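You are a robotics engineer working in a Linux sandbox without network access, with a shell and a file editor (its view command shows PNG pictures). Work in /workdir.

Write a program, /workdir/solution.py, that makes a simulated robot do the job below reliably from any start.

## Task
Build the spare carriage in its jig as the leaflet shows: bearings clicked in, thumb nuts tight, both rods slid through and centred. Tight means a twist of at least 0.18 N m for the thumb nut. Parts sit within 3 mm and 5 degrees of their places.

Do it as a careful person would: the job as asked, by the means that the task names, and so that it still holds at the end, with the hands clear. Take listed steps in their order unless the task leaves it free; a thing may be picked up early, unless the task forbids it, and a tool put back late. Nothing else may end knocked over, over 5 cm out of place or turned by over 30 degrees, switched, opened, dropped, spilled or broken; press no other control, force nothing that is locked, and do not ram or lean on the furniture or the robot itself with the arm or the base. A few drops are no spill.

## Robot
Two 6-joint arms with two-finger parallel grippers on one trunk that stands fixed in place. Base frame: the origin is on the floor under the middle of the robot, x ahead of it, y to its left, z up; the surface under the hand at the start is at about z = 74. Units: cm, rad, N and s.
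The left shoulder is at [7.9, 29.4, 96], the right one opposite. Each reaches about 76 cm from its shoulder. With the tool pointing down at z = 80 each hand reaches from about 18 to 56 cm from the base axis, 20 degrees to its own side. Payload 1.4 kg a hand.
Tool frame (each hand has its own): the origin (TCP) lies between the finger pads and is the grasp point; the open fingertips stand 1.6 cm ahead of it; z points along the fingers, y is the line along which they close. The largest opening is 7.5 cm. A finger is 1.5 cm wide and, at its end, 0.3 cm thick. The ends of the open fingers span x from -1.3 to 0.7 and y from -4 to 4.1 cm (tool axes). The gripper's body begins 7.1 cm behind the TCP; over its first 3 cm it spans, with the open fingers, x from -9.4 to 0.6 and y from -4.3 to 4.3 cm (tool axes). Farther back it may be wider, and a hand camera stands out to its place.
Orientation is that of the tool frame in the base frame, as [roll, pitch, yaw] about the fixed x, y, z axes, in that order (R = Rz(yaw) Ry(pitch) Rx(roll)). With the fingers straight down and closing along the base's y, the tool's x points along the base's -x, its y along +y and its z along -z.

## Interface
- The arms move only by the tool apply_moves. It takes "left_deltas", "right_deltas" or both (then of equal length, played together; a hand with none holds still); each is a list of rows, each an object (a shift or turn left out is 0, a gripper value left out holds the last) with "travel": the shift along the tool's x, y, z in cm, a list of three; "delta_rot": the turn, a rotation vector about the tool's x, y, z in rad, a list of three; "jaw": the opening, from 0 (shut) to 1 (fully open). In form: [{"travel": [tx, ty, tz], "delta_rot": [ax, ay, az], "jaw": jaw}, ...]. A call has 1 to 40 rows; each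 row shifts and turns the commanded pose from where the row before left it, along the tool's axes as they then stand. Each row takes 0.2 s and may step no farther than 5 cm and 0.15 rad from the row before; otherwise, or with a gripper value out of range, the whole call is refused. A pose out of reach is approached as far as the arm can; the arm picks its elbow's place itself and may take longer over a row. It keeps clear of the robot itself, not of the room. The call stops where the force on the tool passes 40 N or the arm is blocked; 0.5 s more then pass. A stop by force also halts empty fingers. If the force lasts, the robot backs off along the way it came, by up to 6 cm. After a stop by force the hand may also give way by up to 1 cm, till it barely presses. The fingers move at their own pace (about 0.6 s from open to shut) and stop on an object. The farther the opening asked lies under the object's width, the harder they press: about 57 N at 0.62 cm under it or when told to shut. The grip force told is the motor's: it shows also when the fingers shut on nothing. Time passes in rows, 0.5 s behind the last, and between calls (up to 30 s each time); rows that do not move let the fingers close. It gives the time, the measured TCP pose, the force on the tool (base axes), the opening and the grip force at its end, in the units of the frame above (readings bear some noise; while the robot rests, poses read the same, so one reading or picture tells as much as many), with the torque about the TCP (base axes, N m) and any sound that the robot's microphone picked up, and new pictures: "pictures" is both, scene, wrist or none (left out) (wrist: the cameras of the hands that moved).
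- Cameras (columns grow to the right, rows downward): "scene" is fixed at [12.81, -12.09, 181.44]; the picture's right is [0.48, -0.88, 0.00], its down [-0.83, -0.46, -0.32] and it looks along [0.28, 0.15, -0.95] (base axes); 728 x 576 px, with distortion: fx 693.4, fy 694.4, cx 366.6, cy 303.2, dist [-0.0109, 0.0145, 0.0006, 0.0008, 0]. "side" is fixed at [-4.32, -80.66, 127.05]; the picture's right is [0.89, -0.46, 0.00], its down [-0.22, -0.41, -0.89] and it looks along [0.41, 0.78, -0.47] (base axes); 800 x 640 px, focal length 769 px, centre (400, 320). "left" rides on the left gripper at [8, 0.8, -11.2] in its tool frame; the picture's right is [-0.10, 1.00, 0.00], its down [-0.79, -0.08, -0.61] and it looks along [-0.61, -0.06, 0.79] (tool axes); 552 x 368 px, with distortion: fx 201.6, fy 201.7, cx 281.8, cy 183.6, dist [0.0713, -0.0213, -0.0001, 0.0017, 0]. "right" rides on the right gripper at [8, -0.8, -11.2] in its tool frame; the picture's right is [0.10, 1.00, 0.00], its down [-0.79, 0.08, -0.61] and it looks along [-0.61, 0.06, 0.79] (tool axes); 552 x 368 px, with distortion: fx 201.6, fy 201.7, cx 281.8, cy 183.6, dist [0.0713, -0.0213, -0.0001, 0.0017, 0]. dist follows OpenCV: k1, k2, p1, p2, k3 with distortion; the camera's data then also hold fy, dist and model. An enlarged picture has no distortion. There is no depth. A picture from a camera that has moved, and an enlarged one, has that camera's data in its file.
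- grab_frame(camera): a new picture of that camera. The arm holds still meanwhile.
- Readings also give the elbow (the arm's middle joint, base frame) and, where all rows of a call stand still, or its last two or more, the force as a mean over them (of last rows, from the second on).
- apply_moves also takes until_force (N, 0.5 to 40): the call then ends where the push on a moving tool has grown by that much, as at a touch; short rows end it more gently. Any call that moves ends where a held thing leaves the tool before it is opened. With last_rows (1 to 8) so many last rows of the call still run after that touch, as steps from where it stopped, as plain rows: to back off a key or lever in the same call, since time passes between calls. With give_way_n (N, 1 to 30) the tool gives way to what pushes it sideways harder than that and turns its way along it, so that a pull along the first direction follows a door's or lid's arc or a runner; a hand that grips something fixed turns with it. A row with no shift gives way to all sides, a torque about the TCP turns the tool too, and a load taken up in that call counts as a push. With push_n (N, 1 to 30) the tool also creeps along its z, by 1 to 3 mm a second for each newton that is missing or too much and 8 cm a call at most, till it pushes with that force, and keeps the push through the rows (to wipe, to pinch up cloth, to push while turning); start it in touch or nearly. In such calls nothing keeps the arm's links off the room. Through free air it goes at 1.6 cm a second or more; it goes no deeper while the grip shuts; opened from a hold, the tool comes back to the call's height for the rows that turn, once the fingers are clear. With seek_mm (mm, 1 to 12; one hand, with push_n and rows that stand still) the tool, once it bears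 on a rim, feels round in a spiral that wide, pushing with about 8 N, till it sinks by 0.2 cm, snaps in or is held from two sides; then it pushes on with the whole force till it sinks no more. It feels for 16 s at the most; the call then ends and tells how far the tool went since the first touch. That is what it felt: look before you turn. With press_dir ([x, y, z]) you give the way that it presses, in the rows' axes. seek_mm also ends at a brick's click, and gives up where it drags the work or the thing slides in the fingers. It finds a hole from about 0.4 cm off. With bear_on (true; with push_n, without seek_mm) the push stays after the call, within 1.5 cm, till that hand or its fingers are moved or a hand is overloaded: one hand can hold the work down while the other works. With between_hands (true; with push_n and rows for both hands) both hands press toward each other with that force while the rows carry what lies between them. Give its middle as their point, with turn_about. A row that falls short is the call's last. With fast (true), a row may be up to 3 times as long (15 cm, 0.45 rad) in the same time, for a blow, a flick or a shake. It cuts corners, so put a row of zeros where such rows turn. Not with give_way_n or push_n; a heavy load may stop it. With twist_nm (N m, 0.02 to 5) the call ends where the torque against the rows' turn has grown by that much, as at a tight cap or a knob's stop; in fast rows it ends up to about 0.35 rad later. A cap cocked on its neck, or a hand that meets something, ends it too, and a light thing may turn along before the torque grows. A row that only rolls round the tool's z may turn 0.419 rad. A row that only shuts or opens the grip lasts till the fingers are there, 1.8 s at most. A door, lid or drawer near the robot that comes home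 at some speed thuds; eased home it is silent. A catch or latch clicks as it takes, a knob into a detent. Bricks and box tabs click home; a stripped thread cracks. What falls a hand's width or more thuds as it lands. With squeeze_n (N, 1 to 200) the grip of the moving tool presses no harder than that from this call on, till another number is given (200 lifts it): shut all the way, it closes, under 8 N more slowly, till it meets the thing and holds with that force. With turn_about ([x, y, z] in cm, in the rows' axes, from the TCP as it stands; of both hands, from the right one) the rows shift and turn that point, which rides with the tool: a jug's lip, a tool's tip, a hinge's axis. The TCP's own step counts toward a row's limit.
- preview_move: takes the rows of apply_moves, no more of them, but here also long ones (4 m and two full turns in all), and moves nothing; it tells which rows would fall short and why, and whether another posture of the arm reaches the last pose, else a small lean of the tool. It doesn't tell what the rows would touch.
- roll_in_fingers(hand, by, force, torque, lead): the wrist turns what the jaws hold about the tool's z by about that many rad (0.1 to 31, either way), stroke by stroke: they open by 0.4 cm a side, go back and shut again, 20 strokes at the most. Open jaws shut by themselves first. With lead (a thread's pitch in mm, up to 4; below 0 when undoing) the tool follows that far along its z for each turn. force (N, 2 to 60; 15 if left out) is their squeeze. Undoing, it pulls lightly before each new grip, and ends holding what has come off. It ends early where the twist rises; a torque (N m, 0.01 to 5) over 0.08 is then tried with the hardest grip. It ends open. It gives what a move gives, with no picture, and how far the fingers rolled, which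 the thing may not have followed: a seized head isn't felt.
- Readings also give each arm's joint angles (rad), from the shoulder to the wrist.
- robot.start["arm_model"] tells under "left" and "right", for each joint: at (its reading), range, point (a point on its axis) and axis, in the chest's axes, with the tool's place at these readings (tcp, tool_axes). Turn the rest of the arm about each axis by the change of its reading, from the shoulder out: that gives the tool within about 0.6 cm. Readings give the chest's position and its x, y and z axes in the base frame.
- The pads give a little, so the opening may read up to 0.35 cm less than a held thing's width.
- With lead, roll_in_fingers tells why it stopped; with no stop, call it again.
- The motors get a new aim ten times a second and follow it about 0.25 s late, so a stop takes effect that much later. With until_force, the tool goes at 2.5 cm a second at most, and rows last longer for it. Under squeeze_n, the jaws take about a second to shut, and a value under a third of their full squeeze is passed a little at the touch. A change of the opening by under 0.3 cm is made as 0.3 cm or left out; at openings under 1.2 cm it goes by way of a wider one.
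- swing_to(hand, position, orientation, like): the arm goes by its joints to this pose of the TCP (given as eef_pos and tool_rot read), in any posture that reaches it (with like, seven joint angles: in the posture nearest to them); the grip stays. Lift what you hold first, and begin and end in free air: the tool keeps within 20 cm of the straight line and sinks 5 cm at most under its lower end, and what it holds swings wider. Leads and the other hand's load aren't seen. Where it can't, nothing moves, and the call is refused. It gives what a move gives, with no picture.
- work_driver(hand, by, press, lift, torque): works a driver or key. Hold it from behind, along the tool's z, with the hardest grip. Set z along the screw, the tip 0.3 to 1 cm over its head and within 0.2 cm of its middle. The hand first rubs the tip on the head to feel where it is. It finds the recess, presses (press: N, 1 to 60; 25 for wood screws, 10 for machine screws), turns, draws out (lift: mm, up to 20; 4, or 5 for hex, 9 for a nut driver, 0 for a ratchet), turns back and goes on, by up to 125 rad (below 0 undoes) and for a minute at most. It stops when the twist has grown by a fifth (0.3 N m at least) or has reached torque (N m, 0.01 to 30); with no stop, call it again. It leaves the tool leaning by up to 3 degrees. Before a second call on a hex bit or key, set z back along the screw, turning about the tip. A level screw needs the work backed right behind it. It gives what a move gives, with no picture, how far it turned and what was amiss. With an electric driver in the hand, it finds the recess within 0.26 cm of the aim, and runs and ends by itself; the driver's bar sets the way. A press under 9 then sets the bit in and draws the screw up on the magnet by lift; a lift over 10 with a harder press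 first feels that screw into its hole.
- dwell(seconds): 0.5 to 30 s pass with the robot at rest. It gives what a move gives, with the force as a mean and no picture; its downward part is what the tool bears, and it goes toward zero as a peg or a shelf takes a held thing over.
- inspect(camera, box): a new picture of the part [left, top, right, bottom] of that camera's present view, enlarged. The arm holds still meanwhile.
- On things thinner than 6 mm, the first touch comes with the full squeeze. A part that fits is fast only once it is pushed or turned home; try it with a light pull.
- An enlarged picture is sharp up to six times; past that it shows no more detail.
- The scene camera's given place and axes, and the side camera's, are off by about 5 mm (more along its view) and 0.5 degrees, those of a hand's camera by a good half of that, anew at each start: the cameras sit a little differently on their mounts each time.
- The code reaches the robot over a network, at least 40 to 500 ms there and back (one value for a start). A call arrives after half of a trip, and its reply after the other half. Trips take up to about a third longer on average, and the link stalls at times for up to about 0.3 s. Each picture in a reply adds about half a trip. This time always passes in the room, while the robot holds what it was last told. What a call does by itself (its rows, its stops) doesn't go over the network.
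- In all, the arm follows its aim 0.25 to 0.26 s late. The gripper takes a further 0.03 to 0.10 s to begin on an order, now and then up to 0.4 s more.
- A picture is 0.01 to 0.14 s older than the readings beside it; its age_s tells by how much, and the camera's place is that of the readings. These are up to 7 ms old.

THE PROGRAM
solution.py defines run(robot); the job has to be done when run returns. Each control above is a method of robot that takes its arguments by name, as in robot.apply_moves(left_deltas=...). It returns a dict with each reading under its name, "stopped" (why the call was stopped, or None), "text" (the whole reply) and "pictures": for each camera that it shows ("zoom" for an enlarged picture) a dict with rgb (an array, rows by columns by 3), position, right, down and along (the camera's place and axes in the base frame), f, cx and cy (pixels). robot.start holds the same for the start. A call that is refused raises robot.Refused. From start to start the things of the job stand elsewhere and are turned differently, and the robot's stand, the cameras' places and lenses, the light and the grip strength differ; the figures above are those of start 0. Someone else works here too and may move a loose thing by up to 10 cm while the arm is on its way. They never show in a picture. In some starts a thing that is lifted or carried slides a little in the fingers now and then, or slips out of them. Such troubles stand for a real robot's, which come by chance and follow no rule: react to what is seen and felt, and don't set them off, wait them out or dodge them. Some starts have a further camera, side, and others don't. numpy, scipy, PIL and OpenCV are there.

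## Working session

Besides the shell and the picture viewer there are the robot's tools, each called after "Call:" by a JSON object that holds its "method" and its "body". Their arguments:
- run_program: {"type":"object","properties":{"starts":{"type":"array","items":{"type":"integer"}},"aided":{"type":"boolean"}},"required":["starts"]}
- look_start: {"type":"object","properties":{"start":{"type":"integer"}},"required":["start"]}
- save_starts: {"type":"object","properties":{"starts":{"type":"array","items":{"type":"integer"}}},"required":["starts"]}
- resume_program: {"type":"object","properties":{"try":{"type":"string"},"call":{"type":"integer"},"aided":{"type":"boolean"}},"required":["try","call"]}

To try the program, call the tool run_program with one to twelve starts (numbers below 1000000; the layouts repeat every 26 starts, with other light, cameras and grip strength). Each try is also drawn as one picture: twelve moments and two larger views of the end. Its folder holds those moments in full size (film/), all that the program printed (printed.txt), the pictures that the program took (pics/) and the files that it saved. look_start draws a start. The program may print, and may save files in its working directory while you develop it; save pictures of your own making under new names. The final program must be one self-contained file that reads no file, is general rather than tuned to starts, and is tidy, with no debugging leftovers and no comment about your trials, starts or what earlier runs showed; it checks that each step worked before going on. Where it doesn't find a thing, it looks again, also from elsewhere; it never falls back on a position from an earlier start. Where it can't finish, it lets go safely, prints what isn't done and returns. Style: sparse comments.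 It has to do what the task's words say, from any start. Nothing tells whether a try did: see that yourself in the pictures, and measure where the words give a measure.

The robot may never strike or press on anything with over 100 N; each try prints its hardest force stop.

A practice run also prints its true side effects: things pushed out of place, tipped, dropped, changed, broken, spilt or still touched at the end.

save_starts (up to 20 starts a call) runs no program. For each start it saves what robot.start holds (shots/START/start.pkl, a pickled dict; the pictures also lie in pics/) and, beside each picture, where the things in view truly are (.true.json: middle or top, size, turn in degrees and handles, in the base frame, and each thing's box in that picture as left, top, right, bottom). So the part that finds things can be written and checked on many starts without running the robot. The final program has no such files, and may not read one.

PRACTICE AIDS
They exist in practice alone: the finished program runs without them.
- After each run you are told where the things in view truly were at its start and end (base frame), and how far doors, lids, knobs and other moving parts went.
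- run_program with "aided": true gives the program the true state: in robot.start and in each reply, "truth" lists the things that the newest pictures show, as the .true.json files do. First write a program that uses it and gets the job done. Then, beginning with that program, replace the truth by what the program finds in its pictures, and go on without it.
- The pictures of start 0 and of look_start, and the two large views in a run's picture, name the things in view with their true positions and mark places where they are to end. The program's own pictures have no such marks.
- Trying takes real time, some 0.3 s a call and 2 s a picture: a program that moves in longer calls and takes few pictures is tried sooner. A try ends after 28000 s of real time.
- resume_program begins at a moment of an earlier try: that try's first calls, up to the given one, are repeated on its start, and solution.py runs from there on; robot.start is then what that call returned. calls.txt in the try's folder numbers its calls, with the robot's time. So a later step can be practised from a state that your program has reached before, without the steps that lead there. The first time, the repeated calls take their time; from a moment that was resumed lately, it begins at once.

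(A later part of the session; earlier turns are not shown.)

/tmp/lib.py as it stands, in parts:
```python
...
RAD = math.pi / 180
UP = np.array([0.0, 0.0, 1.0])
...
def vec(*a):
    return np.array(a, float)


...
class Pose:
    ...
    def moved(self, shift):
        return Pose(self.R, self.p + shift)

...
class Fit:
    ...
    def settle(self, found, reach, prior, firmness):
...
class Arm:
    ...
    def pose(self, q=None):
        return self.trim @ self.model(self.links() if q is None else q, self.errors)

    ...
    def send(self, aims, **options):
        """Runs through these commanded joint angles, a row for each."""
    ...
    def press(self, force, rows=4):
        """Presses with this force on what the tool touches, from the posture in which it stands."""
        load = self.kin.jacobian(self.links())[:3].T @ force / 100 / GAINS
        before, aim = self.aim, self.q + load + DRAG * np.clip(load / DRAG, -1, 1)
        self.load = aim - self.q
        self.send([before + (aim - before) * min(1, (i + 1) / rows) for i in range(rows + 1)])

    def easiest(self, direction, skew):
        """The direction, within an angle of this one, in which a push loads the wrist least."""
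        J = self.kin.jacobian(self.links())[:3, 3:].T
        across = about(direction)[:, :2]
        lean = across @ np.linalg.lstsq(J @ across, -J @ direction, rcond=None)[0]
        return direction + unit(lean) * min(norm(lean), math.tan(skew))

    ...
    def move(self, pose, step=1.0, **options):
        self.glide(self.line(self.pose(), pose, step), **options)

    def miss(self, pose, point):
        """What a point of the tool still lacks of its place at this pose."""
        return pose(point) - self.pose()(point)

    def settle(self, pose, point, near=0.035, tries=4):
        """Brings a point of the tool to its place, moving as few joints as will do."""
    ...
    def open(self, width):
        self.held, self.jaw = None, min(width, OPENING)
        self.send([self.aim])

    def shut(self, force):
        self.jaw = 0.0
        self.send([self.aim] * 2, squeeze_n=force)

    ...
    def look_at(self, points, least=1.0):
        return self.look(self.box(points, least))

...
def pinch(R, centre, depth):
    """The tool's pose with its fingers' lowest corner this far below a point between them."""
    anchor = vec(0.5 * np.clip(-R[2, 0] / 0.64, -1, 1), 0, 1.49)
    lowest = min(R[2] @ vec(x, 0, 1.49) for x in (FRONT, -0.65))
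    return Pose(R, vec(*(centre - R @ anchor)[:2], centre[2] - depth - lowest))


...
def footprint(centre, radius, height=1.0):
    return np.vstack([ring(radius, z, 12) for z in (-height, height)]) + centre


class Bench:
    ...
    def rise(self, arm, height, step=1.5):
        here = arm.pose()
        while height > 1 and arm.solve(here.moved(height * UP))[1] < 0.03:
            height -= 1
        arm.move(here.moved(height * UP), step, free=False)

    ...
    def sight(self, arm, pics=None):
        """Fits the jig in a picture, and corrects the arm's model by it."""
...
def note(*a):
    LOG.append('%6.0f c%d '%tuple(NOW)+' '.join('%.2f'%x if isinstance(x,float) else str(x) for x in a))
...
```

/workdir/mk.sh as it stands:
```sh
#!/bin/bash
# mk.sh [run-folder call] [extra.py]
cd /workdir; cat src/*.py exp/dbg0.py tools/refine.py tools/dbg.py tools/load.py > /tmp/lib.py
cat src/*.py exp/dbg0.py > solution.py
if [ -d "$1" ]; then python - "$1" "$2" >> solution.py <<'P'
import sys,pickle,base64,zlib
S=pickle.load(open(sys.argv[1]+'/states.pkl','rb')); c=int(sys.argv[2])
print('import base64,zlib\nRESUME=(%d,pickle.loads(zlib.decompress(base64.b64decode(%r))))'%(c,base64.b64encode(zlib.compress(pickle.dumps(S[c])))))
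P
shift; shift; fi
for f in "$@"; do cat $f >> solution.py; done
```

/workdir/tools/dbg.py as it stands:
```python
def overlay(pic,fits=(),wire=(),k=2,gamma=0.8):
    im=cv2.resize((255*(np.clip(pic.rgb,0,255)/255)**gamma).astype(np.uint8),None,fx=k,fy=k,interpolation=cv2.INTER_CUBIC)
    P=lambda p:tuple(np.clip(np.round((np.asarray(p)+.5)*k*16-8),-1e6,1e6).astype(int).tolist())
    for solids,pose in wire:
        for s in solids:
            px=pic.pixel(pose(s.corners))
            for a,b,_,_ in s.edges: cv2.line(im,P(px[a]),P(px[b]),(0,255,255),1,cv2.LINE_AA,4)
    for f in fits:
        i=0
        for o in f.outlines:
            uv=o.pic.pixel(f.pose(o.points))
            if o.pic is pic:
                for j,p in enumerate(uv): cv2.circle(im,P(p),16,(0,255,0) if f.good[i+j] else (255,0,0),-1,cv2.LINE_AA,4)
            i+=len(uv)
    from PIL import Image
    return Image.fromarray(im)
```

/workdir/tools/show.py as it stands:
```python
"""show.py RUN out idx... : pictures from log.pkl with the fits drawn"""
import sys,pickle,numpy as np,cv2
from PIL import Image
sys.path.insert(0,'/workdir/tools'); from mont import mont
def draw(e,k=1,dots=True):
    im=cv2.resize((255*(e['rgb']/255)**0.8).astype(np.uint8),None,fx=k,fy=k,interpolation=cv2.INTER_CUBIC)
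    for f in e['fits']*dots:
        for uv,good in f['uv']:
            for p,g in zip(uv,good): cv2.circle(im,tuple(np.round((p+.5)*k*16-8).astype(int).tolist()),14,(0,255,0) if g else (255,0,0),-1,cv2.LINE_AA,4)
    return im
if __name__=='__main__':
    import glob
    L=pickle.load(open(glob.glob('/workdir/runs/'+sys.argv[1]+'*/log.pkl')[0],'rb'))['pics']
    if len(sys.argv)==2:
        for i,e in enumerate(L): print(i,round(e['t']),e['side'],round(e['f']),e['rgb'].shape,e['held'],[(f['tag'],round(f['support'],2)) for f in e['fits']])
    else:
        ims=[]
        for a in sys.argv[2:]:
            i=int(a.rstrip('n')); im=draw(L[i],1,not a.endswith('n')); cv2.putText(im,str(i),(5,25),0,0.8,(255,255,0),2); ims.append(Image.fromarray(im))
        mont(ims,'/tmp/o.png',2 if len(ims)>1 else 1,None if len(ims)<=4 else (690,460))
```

View /tmp/o.png

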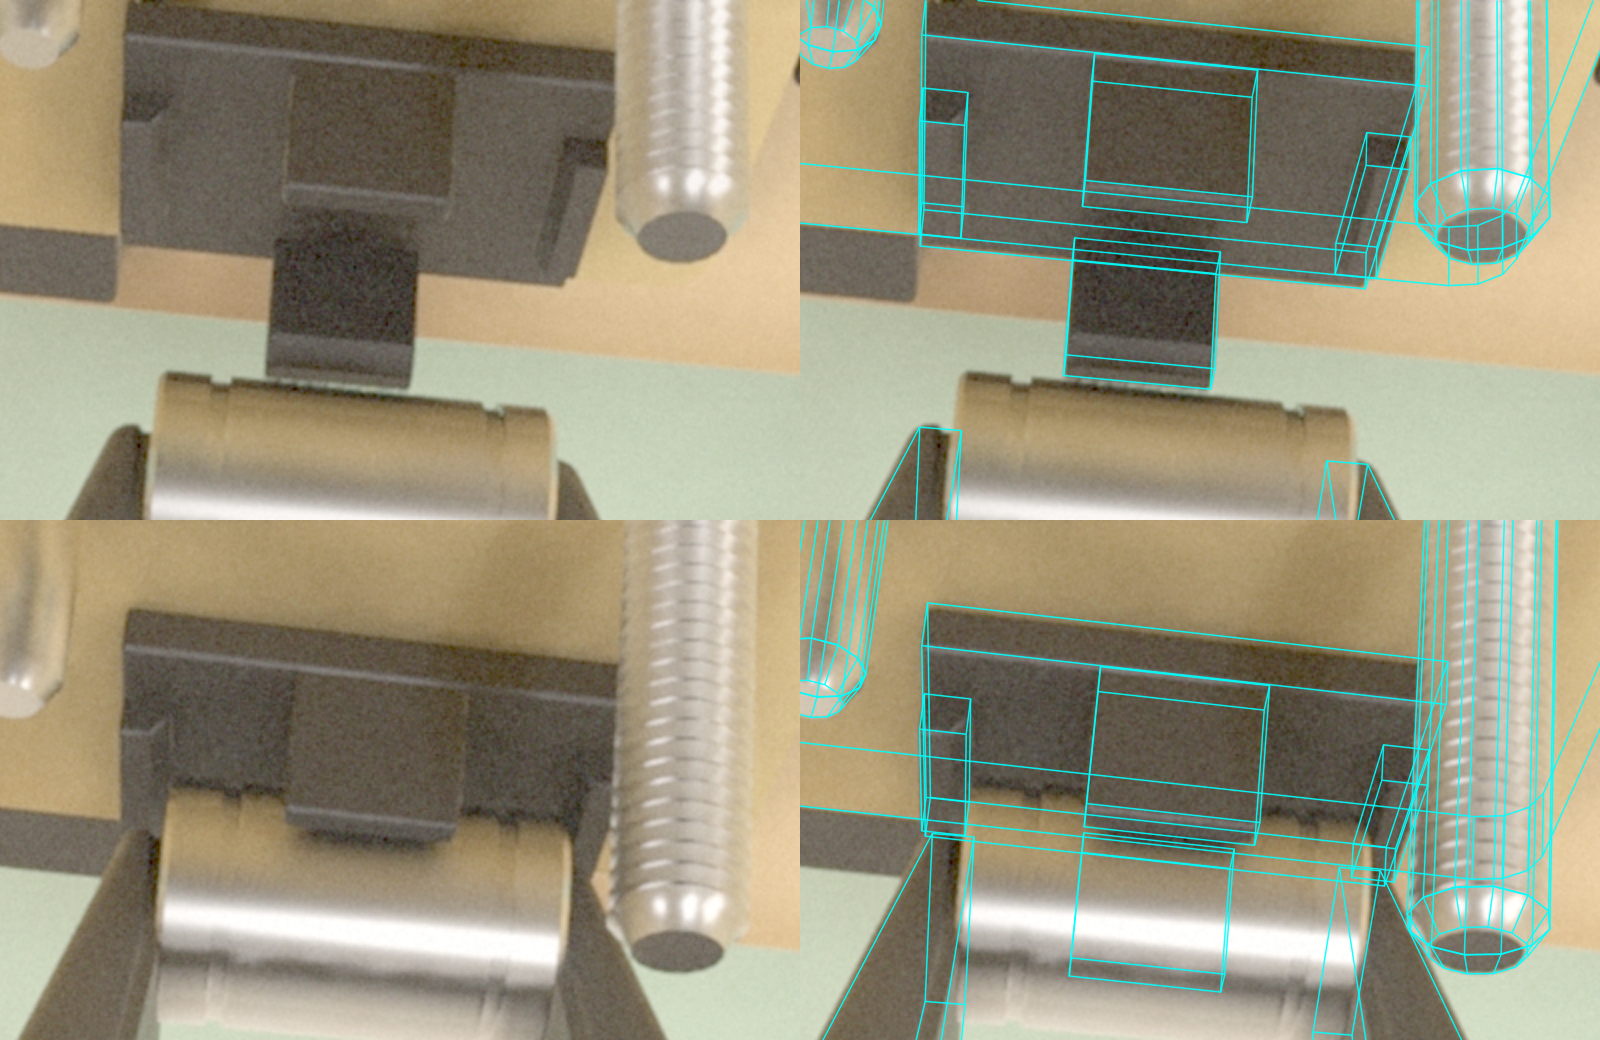

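```bash
cd /workdir && cat > exp/x2.py <<'E'
def main(job,extra):
    arm=getattr(job,extra['arm']); seat=extra['seat']
    arm.jaw=0; arm.send([arm.aim]*4)
    job.sight(arm)
    R=arm.pose().R; c=vec(.35,0,2.27); tool=Pose(R,seat.p-R@c)
    def view(tag):
        note(tag,{k:v for k,v in arm.reply.items() if not k.startswith(('left','right_e','right_j','right_t','chest','text'))},arm.aim-arm.q,arm.miss(tool,c))
        pic=arm.look_at(arm.pose()(footprint(c,1.8)))
    arm.move(tool.moved(1*UP)); arm.settle(tool.moved(.6*UP),c); view('above')
    arm.move(tool.moved(0*UP),0.3,free=False); view('on')
    try:
        for f in (5,10,15,20,24):
            d=arm.easiest(-UP,12*RAD); arm.press(f*d); view('press %d'%f)
            if arm.clicked: break
    except Setback as e: note('setback',e)
    note(arm.reply['text'])
    arm.press(0*UP); view('eased')
    job.rise(arm,1.5,.5); view('up')
    arm.open(3.4); g=pinch(R,seat.p,0.0)
    arm.move(g.moved(1.5*UP)); arm.settle(g.moved(1.2*UP),c); arm.move(g,.4,free=False); arm.shut(15); view('gripped')
    for h in (.3,.6,1.0):
        arm.move(g.moved(h*UP),.3,free=False); view('pull')
    arm.move(g,.3,free=False); arm.open(3.4); job.rise(arm,3); view('end')
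E
./mk.sh runs/012_start1074 95 exp/x2.py
```

```text
(no output)
```

Call:
{"method": "resume_program", "body": {"try": "012_start1074", "call": 95}}

```text
start 1074: the program ran to its end; ended at 196 s after 43 calls; force stops 0; side effects: none; picture: runs/013_start1074/film.png
truly, at the start (base frame, cm): belt idler middle [61.3, 10.1, 74.7], turned 30.0 degrees; belt idler middle [41.0, 11.4, 74.7], turned -145.0 degrees; belt idler middle [34.4, 32.3, 74.7], turned -130.0 degrees; belt idler middle [38.9, 30.9, 74.7], turned 35.0 degrees; spacer middle [50.7, 40.6, 75.0], turned 179.0 degrees; spacer middle [63.8, 31.4, 75.0], turned 71.0 degrees; guide rod middle [30.8, -11.4, 76.0], turned -103.0 degrees; guide rod middle [35.1, -12.4, 76.0], turned -103.0 degrees; cover plate middle [32.5, 15.9, 75.6], turned -88.0 degrees; linear bearing middle [31.2, 5.9, 74.7], turned 151.0 degrees; linear bearing middle [24.1, 13.2, 74.7], turned 85.0 degrees; linear bearing middle [62.9, 21.4, 74.7], turned 36.0 degrees; linear bearing middle [59.5, 40.8, 74.7], turned -116.0 degrees; thumb nut middle [36.1, 4.8, 74.6], turned -156.0 degrees; thumb nut middle [46.9, -13.2, 74.6], turned 136.0 degrees; plate rest middle [32.5, 15.9, 74.7], turned -88.0 degrees
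truly, at the end (base frame, cm): belt idler middle [61.3, 10.1, 74.7], turned 30.0 degrees; belt idler middle [41.0, 11.4, 74.7], turned -145.0 degrees; belt idler middle [34.4, 32.3, 74.7], turned -130.0 degrees; belt idler middle [38.9, 30.9, 74.7], turned 35.0 degrees; spacer middle [50.7, 40.6, 75.0], turned 179.0 degrees; spacer middle [63.8, 31.4, 75.0], turned 71.0 degrees; guide rod middle [30.8, -11.4, 76.0], turned -103.0 degrees; guide rod middle [35.1, -12.4, 76.0], turned -103.0 degrees; cover plate middle [32.5, 15.9, 75.6], turned -88.0 degrees; linear bearing middle [52.8, 3.6, 77.8], turned 90.0 degrees; linear bearing middle [24.1, 13.2, 74.7], turned 85.0 degrees; linear bearing middle [62.9, 21.4, 74.7], turned 36.0 degrees; linear bearing middle [59.5, 40.8, 74.7], turned -116.0 degrees; thumb nut middle [36.1, 4.8, 74.6], turned -156.0 degrees; thumb nut middle [46.9, -13.2, 74.6], turned 136.0 degrees; carriage base middle [48.6, 0.0, 78.1], turned -90.0 degrees
```

```bash
cd /workdir && cat runs/013*/log.txt | grep -v "stops so far: 1$" | cut -c1-330; python tools/show.py 013 | wc -l;  python tools/show.py 013 1n 2n 5n 7n 10n 11n 13n 14n
```

```text
   151 c97 sight right doubt 0.09 sup 0.88 554 [ 0.06  0.15 -0.03  0.08 -0.06  0.07]
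   158 c102 above {'stopped': None, 'time': 157.9, 'right_ft_force': [8.1, 6.5, -0.6], 'right_moment': [-0.04, 0.13, 0.0], 'right_grip_width': 0.0, 'right_grasp_force': 43.6, "right joints allow a turn about the tool's z of": [1.396, -2.793], 'stops so far': 1, 'pictures': {}} [ 0.   -0.04  0.02 -0.03  0.01  0.01] [ 0.13 -0.06 -
   159 c104 on {'stopped': None, 'time': 159.4, 'right_ft_force': [9.2, 10.0, -0.1], 'right_moment': [-0.14, 0.07, -0.02], 'right_grip_width': 0.0, 'right_grasp_force': 43.5, "right joints allow a turn about the tool's z of": [1.396, -2.793], 'stops so far': 1, 'pictures': {}} [-0.01 -0.04  0.02 -0.03 -0.02  0.01] [ 0.07 -0.14 -
   161 c106 press 5 {'stopped': None, 'time': 161.4, 'right_ft_force': [2.3, 2.9, 7.9], 'right_moment': [-0.1, 0.04, 0.0], 'right_grip_width': 0.0, 'right_grasp_force': 43.8, "right joints allow a turn about the tool's z of": [1.396, -2.793], 'stops so far': 1, 'pictures': {}} [-0.01  0.06  0.03  0.03 -0.    0.  ] [ 0.21 -0.13  
   163 c108 press 10 {'stopped': None, 'time': 163.3, 'right_ft_force': [0.6, 1.6, 13.4], 'right_moment': [-0.12, 0.12, 0.06], 'right_grip_width': 0.0, 'right_grasp_force': 43.4, "right joints allow a turn about the tool's z of": [1.396, -2.793], 'stops so far': 1, 'pictures': {}} [-0.01  0.09  0.05  0.05 -0.01  0.  ] [ 0.26 -0.
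   165 c110 press 15 {'stopped': None, 'time': 165.4, 'right_ft_force': [-2.4, 0.6, 18.3], 'right_moment': [-0.09, 0.01, -0.03], 'right_grip_width': 0.0, 'right_grasp_force': 43.8, "right joints allow a turn about the tool's z of": [1.396, -2.793], 'stops so far': 1, 'pictures': {}} [-0.01  0.12  0.07  0.06 -0.02  0.  ] [ 0.31 -
   167 c112 press 20 {'stopped': None, 'time': 167.3, 'right_ft_force': [-4.2, 0.4, 22.9], 'right_moment': [-0.17, 0.03, 0.0], 'right_grip_width': 0.0, 'right_grasp_force': 43.7, "right joints allow a turn about the tool's z of": [1.396, -2.793], 'heard': 'snap', 'stops so far': 1, 'pictures': {}} [-0.02  0.16  0.08  0.07 -0.03 
   169 c114 press 24 {'stopped': None, 'time': 169.3, 'right_ft_force': [-0.4, 3.7, 26.4], 'right_moment': [-0.24, 0.05, 0.07], 'right_grip_width': 0.0, 'right_grasp_force': 43.8, "right joints allow a turn about the tool's z of": [1.396, -2.793], 'stops so far': 1, 'pictures': {}} [-0.02  0.18  0.09  0.08 -0.03  0.  ] [0.52 0.0
   169 c115 time: 169.3
left_eef_pos: [24.08, 45.71, 98.09]
left_tool_rot: [3.133, 0.103, -2.496]
left_ft_force: [0.1, -0.3, 0.0]
left_moment: [-0.01, 0.02, -0.04]
left_grip_width: 0.0
left_grasp_force: 42.2
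left_joint angles: [-0.703, -0.051, 0.0, 1.859, 1.232, 1.573, -0.058]
left_elbow: [6.5, 30.4, 122.4]
right_eef_pos: [51.02, 4.4, 78.88]
right_tool_rot: [3.098, 0.51, 3.1]
right_ft_force: [-0.4, 3.7, 26.4]
right_moment: [-0.24, 0.05, 0.07]
right_grip_width: 0.0
right_grasp_force: 43.8
right_joint angles: [0.693, 1.091, 0.0, 0.958, 0.672, 1.869, 0.66]
right_elbow: [25.49, -13.79, 108.19]
right joints allow a turn about the tool's z of: [1.396, -2.793]
chest position: [-0.05, -0.01, 95.98]
chest axes: [[1.0, 0.0, 0.0006], [0.0, 1.0, 0.0], [-0.0006, 0.0, 1.0]]
   171 c116 eased {'stopped': None, 'time': 171.3, 'right_ft_force': [-5.8, -6.0, 3.3], 'right_moment': [0.06, -0.02, -0.02], 'right_grip_width': 0.0, 'right_grasp_force': 43.9, "right joints allow a turn about the tool's z of": [1.396, -2.793], 'stops so far': 1, 'pictures': {}} [-0.    0.02  0.   -0.   -0.01 -0.  ] [ 0.22 -0.1
   173 c118 up {'stopped': None, 'time': 173.2, 'right_ft_force': [-0.8, -0.7, -3.0], 'right_moment': [0.09, -0.11, 0.02], 'right_grip_width': 0.0, 'right_grasp_force': 44.1, "right joints allow a turn about the tool's z of": [1.396, -2.793], 'stops so far': 1, 'pictures': {}} [-0.   -0.05 -0.01  0.01 -0.01  0.  ] [ 0.23 -0.13 -
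   184 c127 gripped {'stopped': None, 'time': 184.5, 'right_ft_force': [6.9, 6.6, 6.4], 'right_mean force': [4.37, 4.17, 5.59], 'right_moment': [0.03, 0.17, 0.03], 'right_grip_width': 2.42, 'right_grasp_force': 14.0, "right joints allow a turn about the tool's z of": [1.396, -2.793], 'stops so far': 1, 'pictures': {}} [-0.    0.
   187 c129 pull {'stopped': None, 'time': 186.7, 'right_ft_force': [-4.7, -3.4, -4.1], 'right_mean force': [-4.7, -3.27, -4.81], 'right_moment': [0.07, -0.19, -0.04], 'right_grip_width': 2.42, 'right_grasp_force': 12.8, "right joints allow a turn about the tool's z of": [1.396, -2.793], 'stops so far': 1, 'pictures': {}} [-0.01
   189 c131 pull {'stopped': None, 'time': 188.8, 'right_ft_force': [-1.3, -2.0, -4.7], 'right_moment': [0.16, -0.1, 0.07], 'right_grip_width': 2.42, 'right_grasp_force': 12.9, "right joints allow a turn about the tool's z of": [1.396, -2.793], 'stops so far': 1, 'pictures': {}} [ 0.   -0.05 -0.03  0.01  0.03  0.  ] [0.1  0.06 0
   191 c133 pull {'stopped': None, 'time': 190.9, 'right_ft_force': [2.1, 2.6, -4.9], 'right_moment': [0.18, -0.07, -0.1], 'right_grip_width': 2.38, 'right_grasp_force': 13.1, "right joints allow a turn about the tool's z of": [1.396, -2.793], 'stops so far': 1, 'pictures': {}} [-0.01 -0.05 -0.01  0.01  0.03 -0.02] [-0.28  0.07 
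   196 c137 end {'stopped': None, 'time': 195.8, 'right_ft_force': [-0.7, -0.7, -3.4], 'right_moment': [0.16, -0.05, -0.03], 'right_grip_width': 3.39, 'right_grasp_force': 0.1, "right joints allow a turn about the tool's z of": [1.396, -2.793], 'stops so far': 1, 'pictures': {}} [ 0.01 -0.04 -0.02  0.02  0.02 -0.01] [-0.3   0.01
15
```

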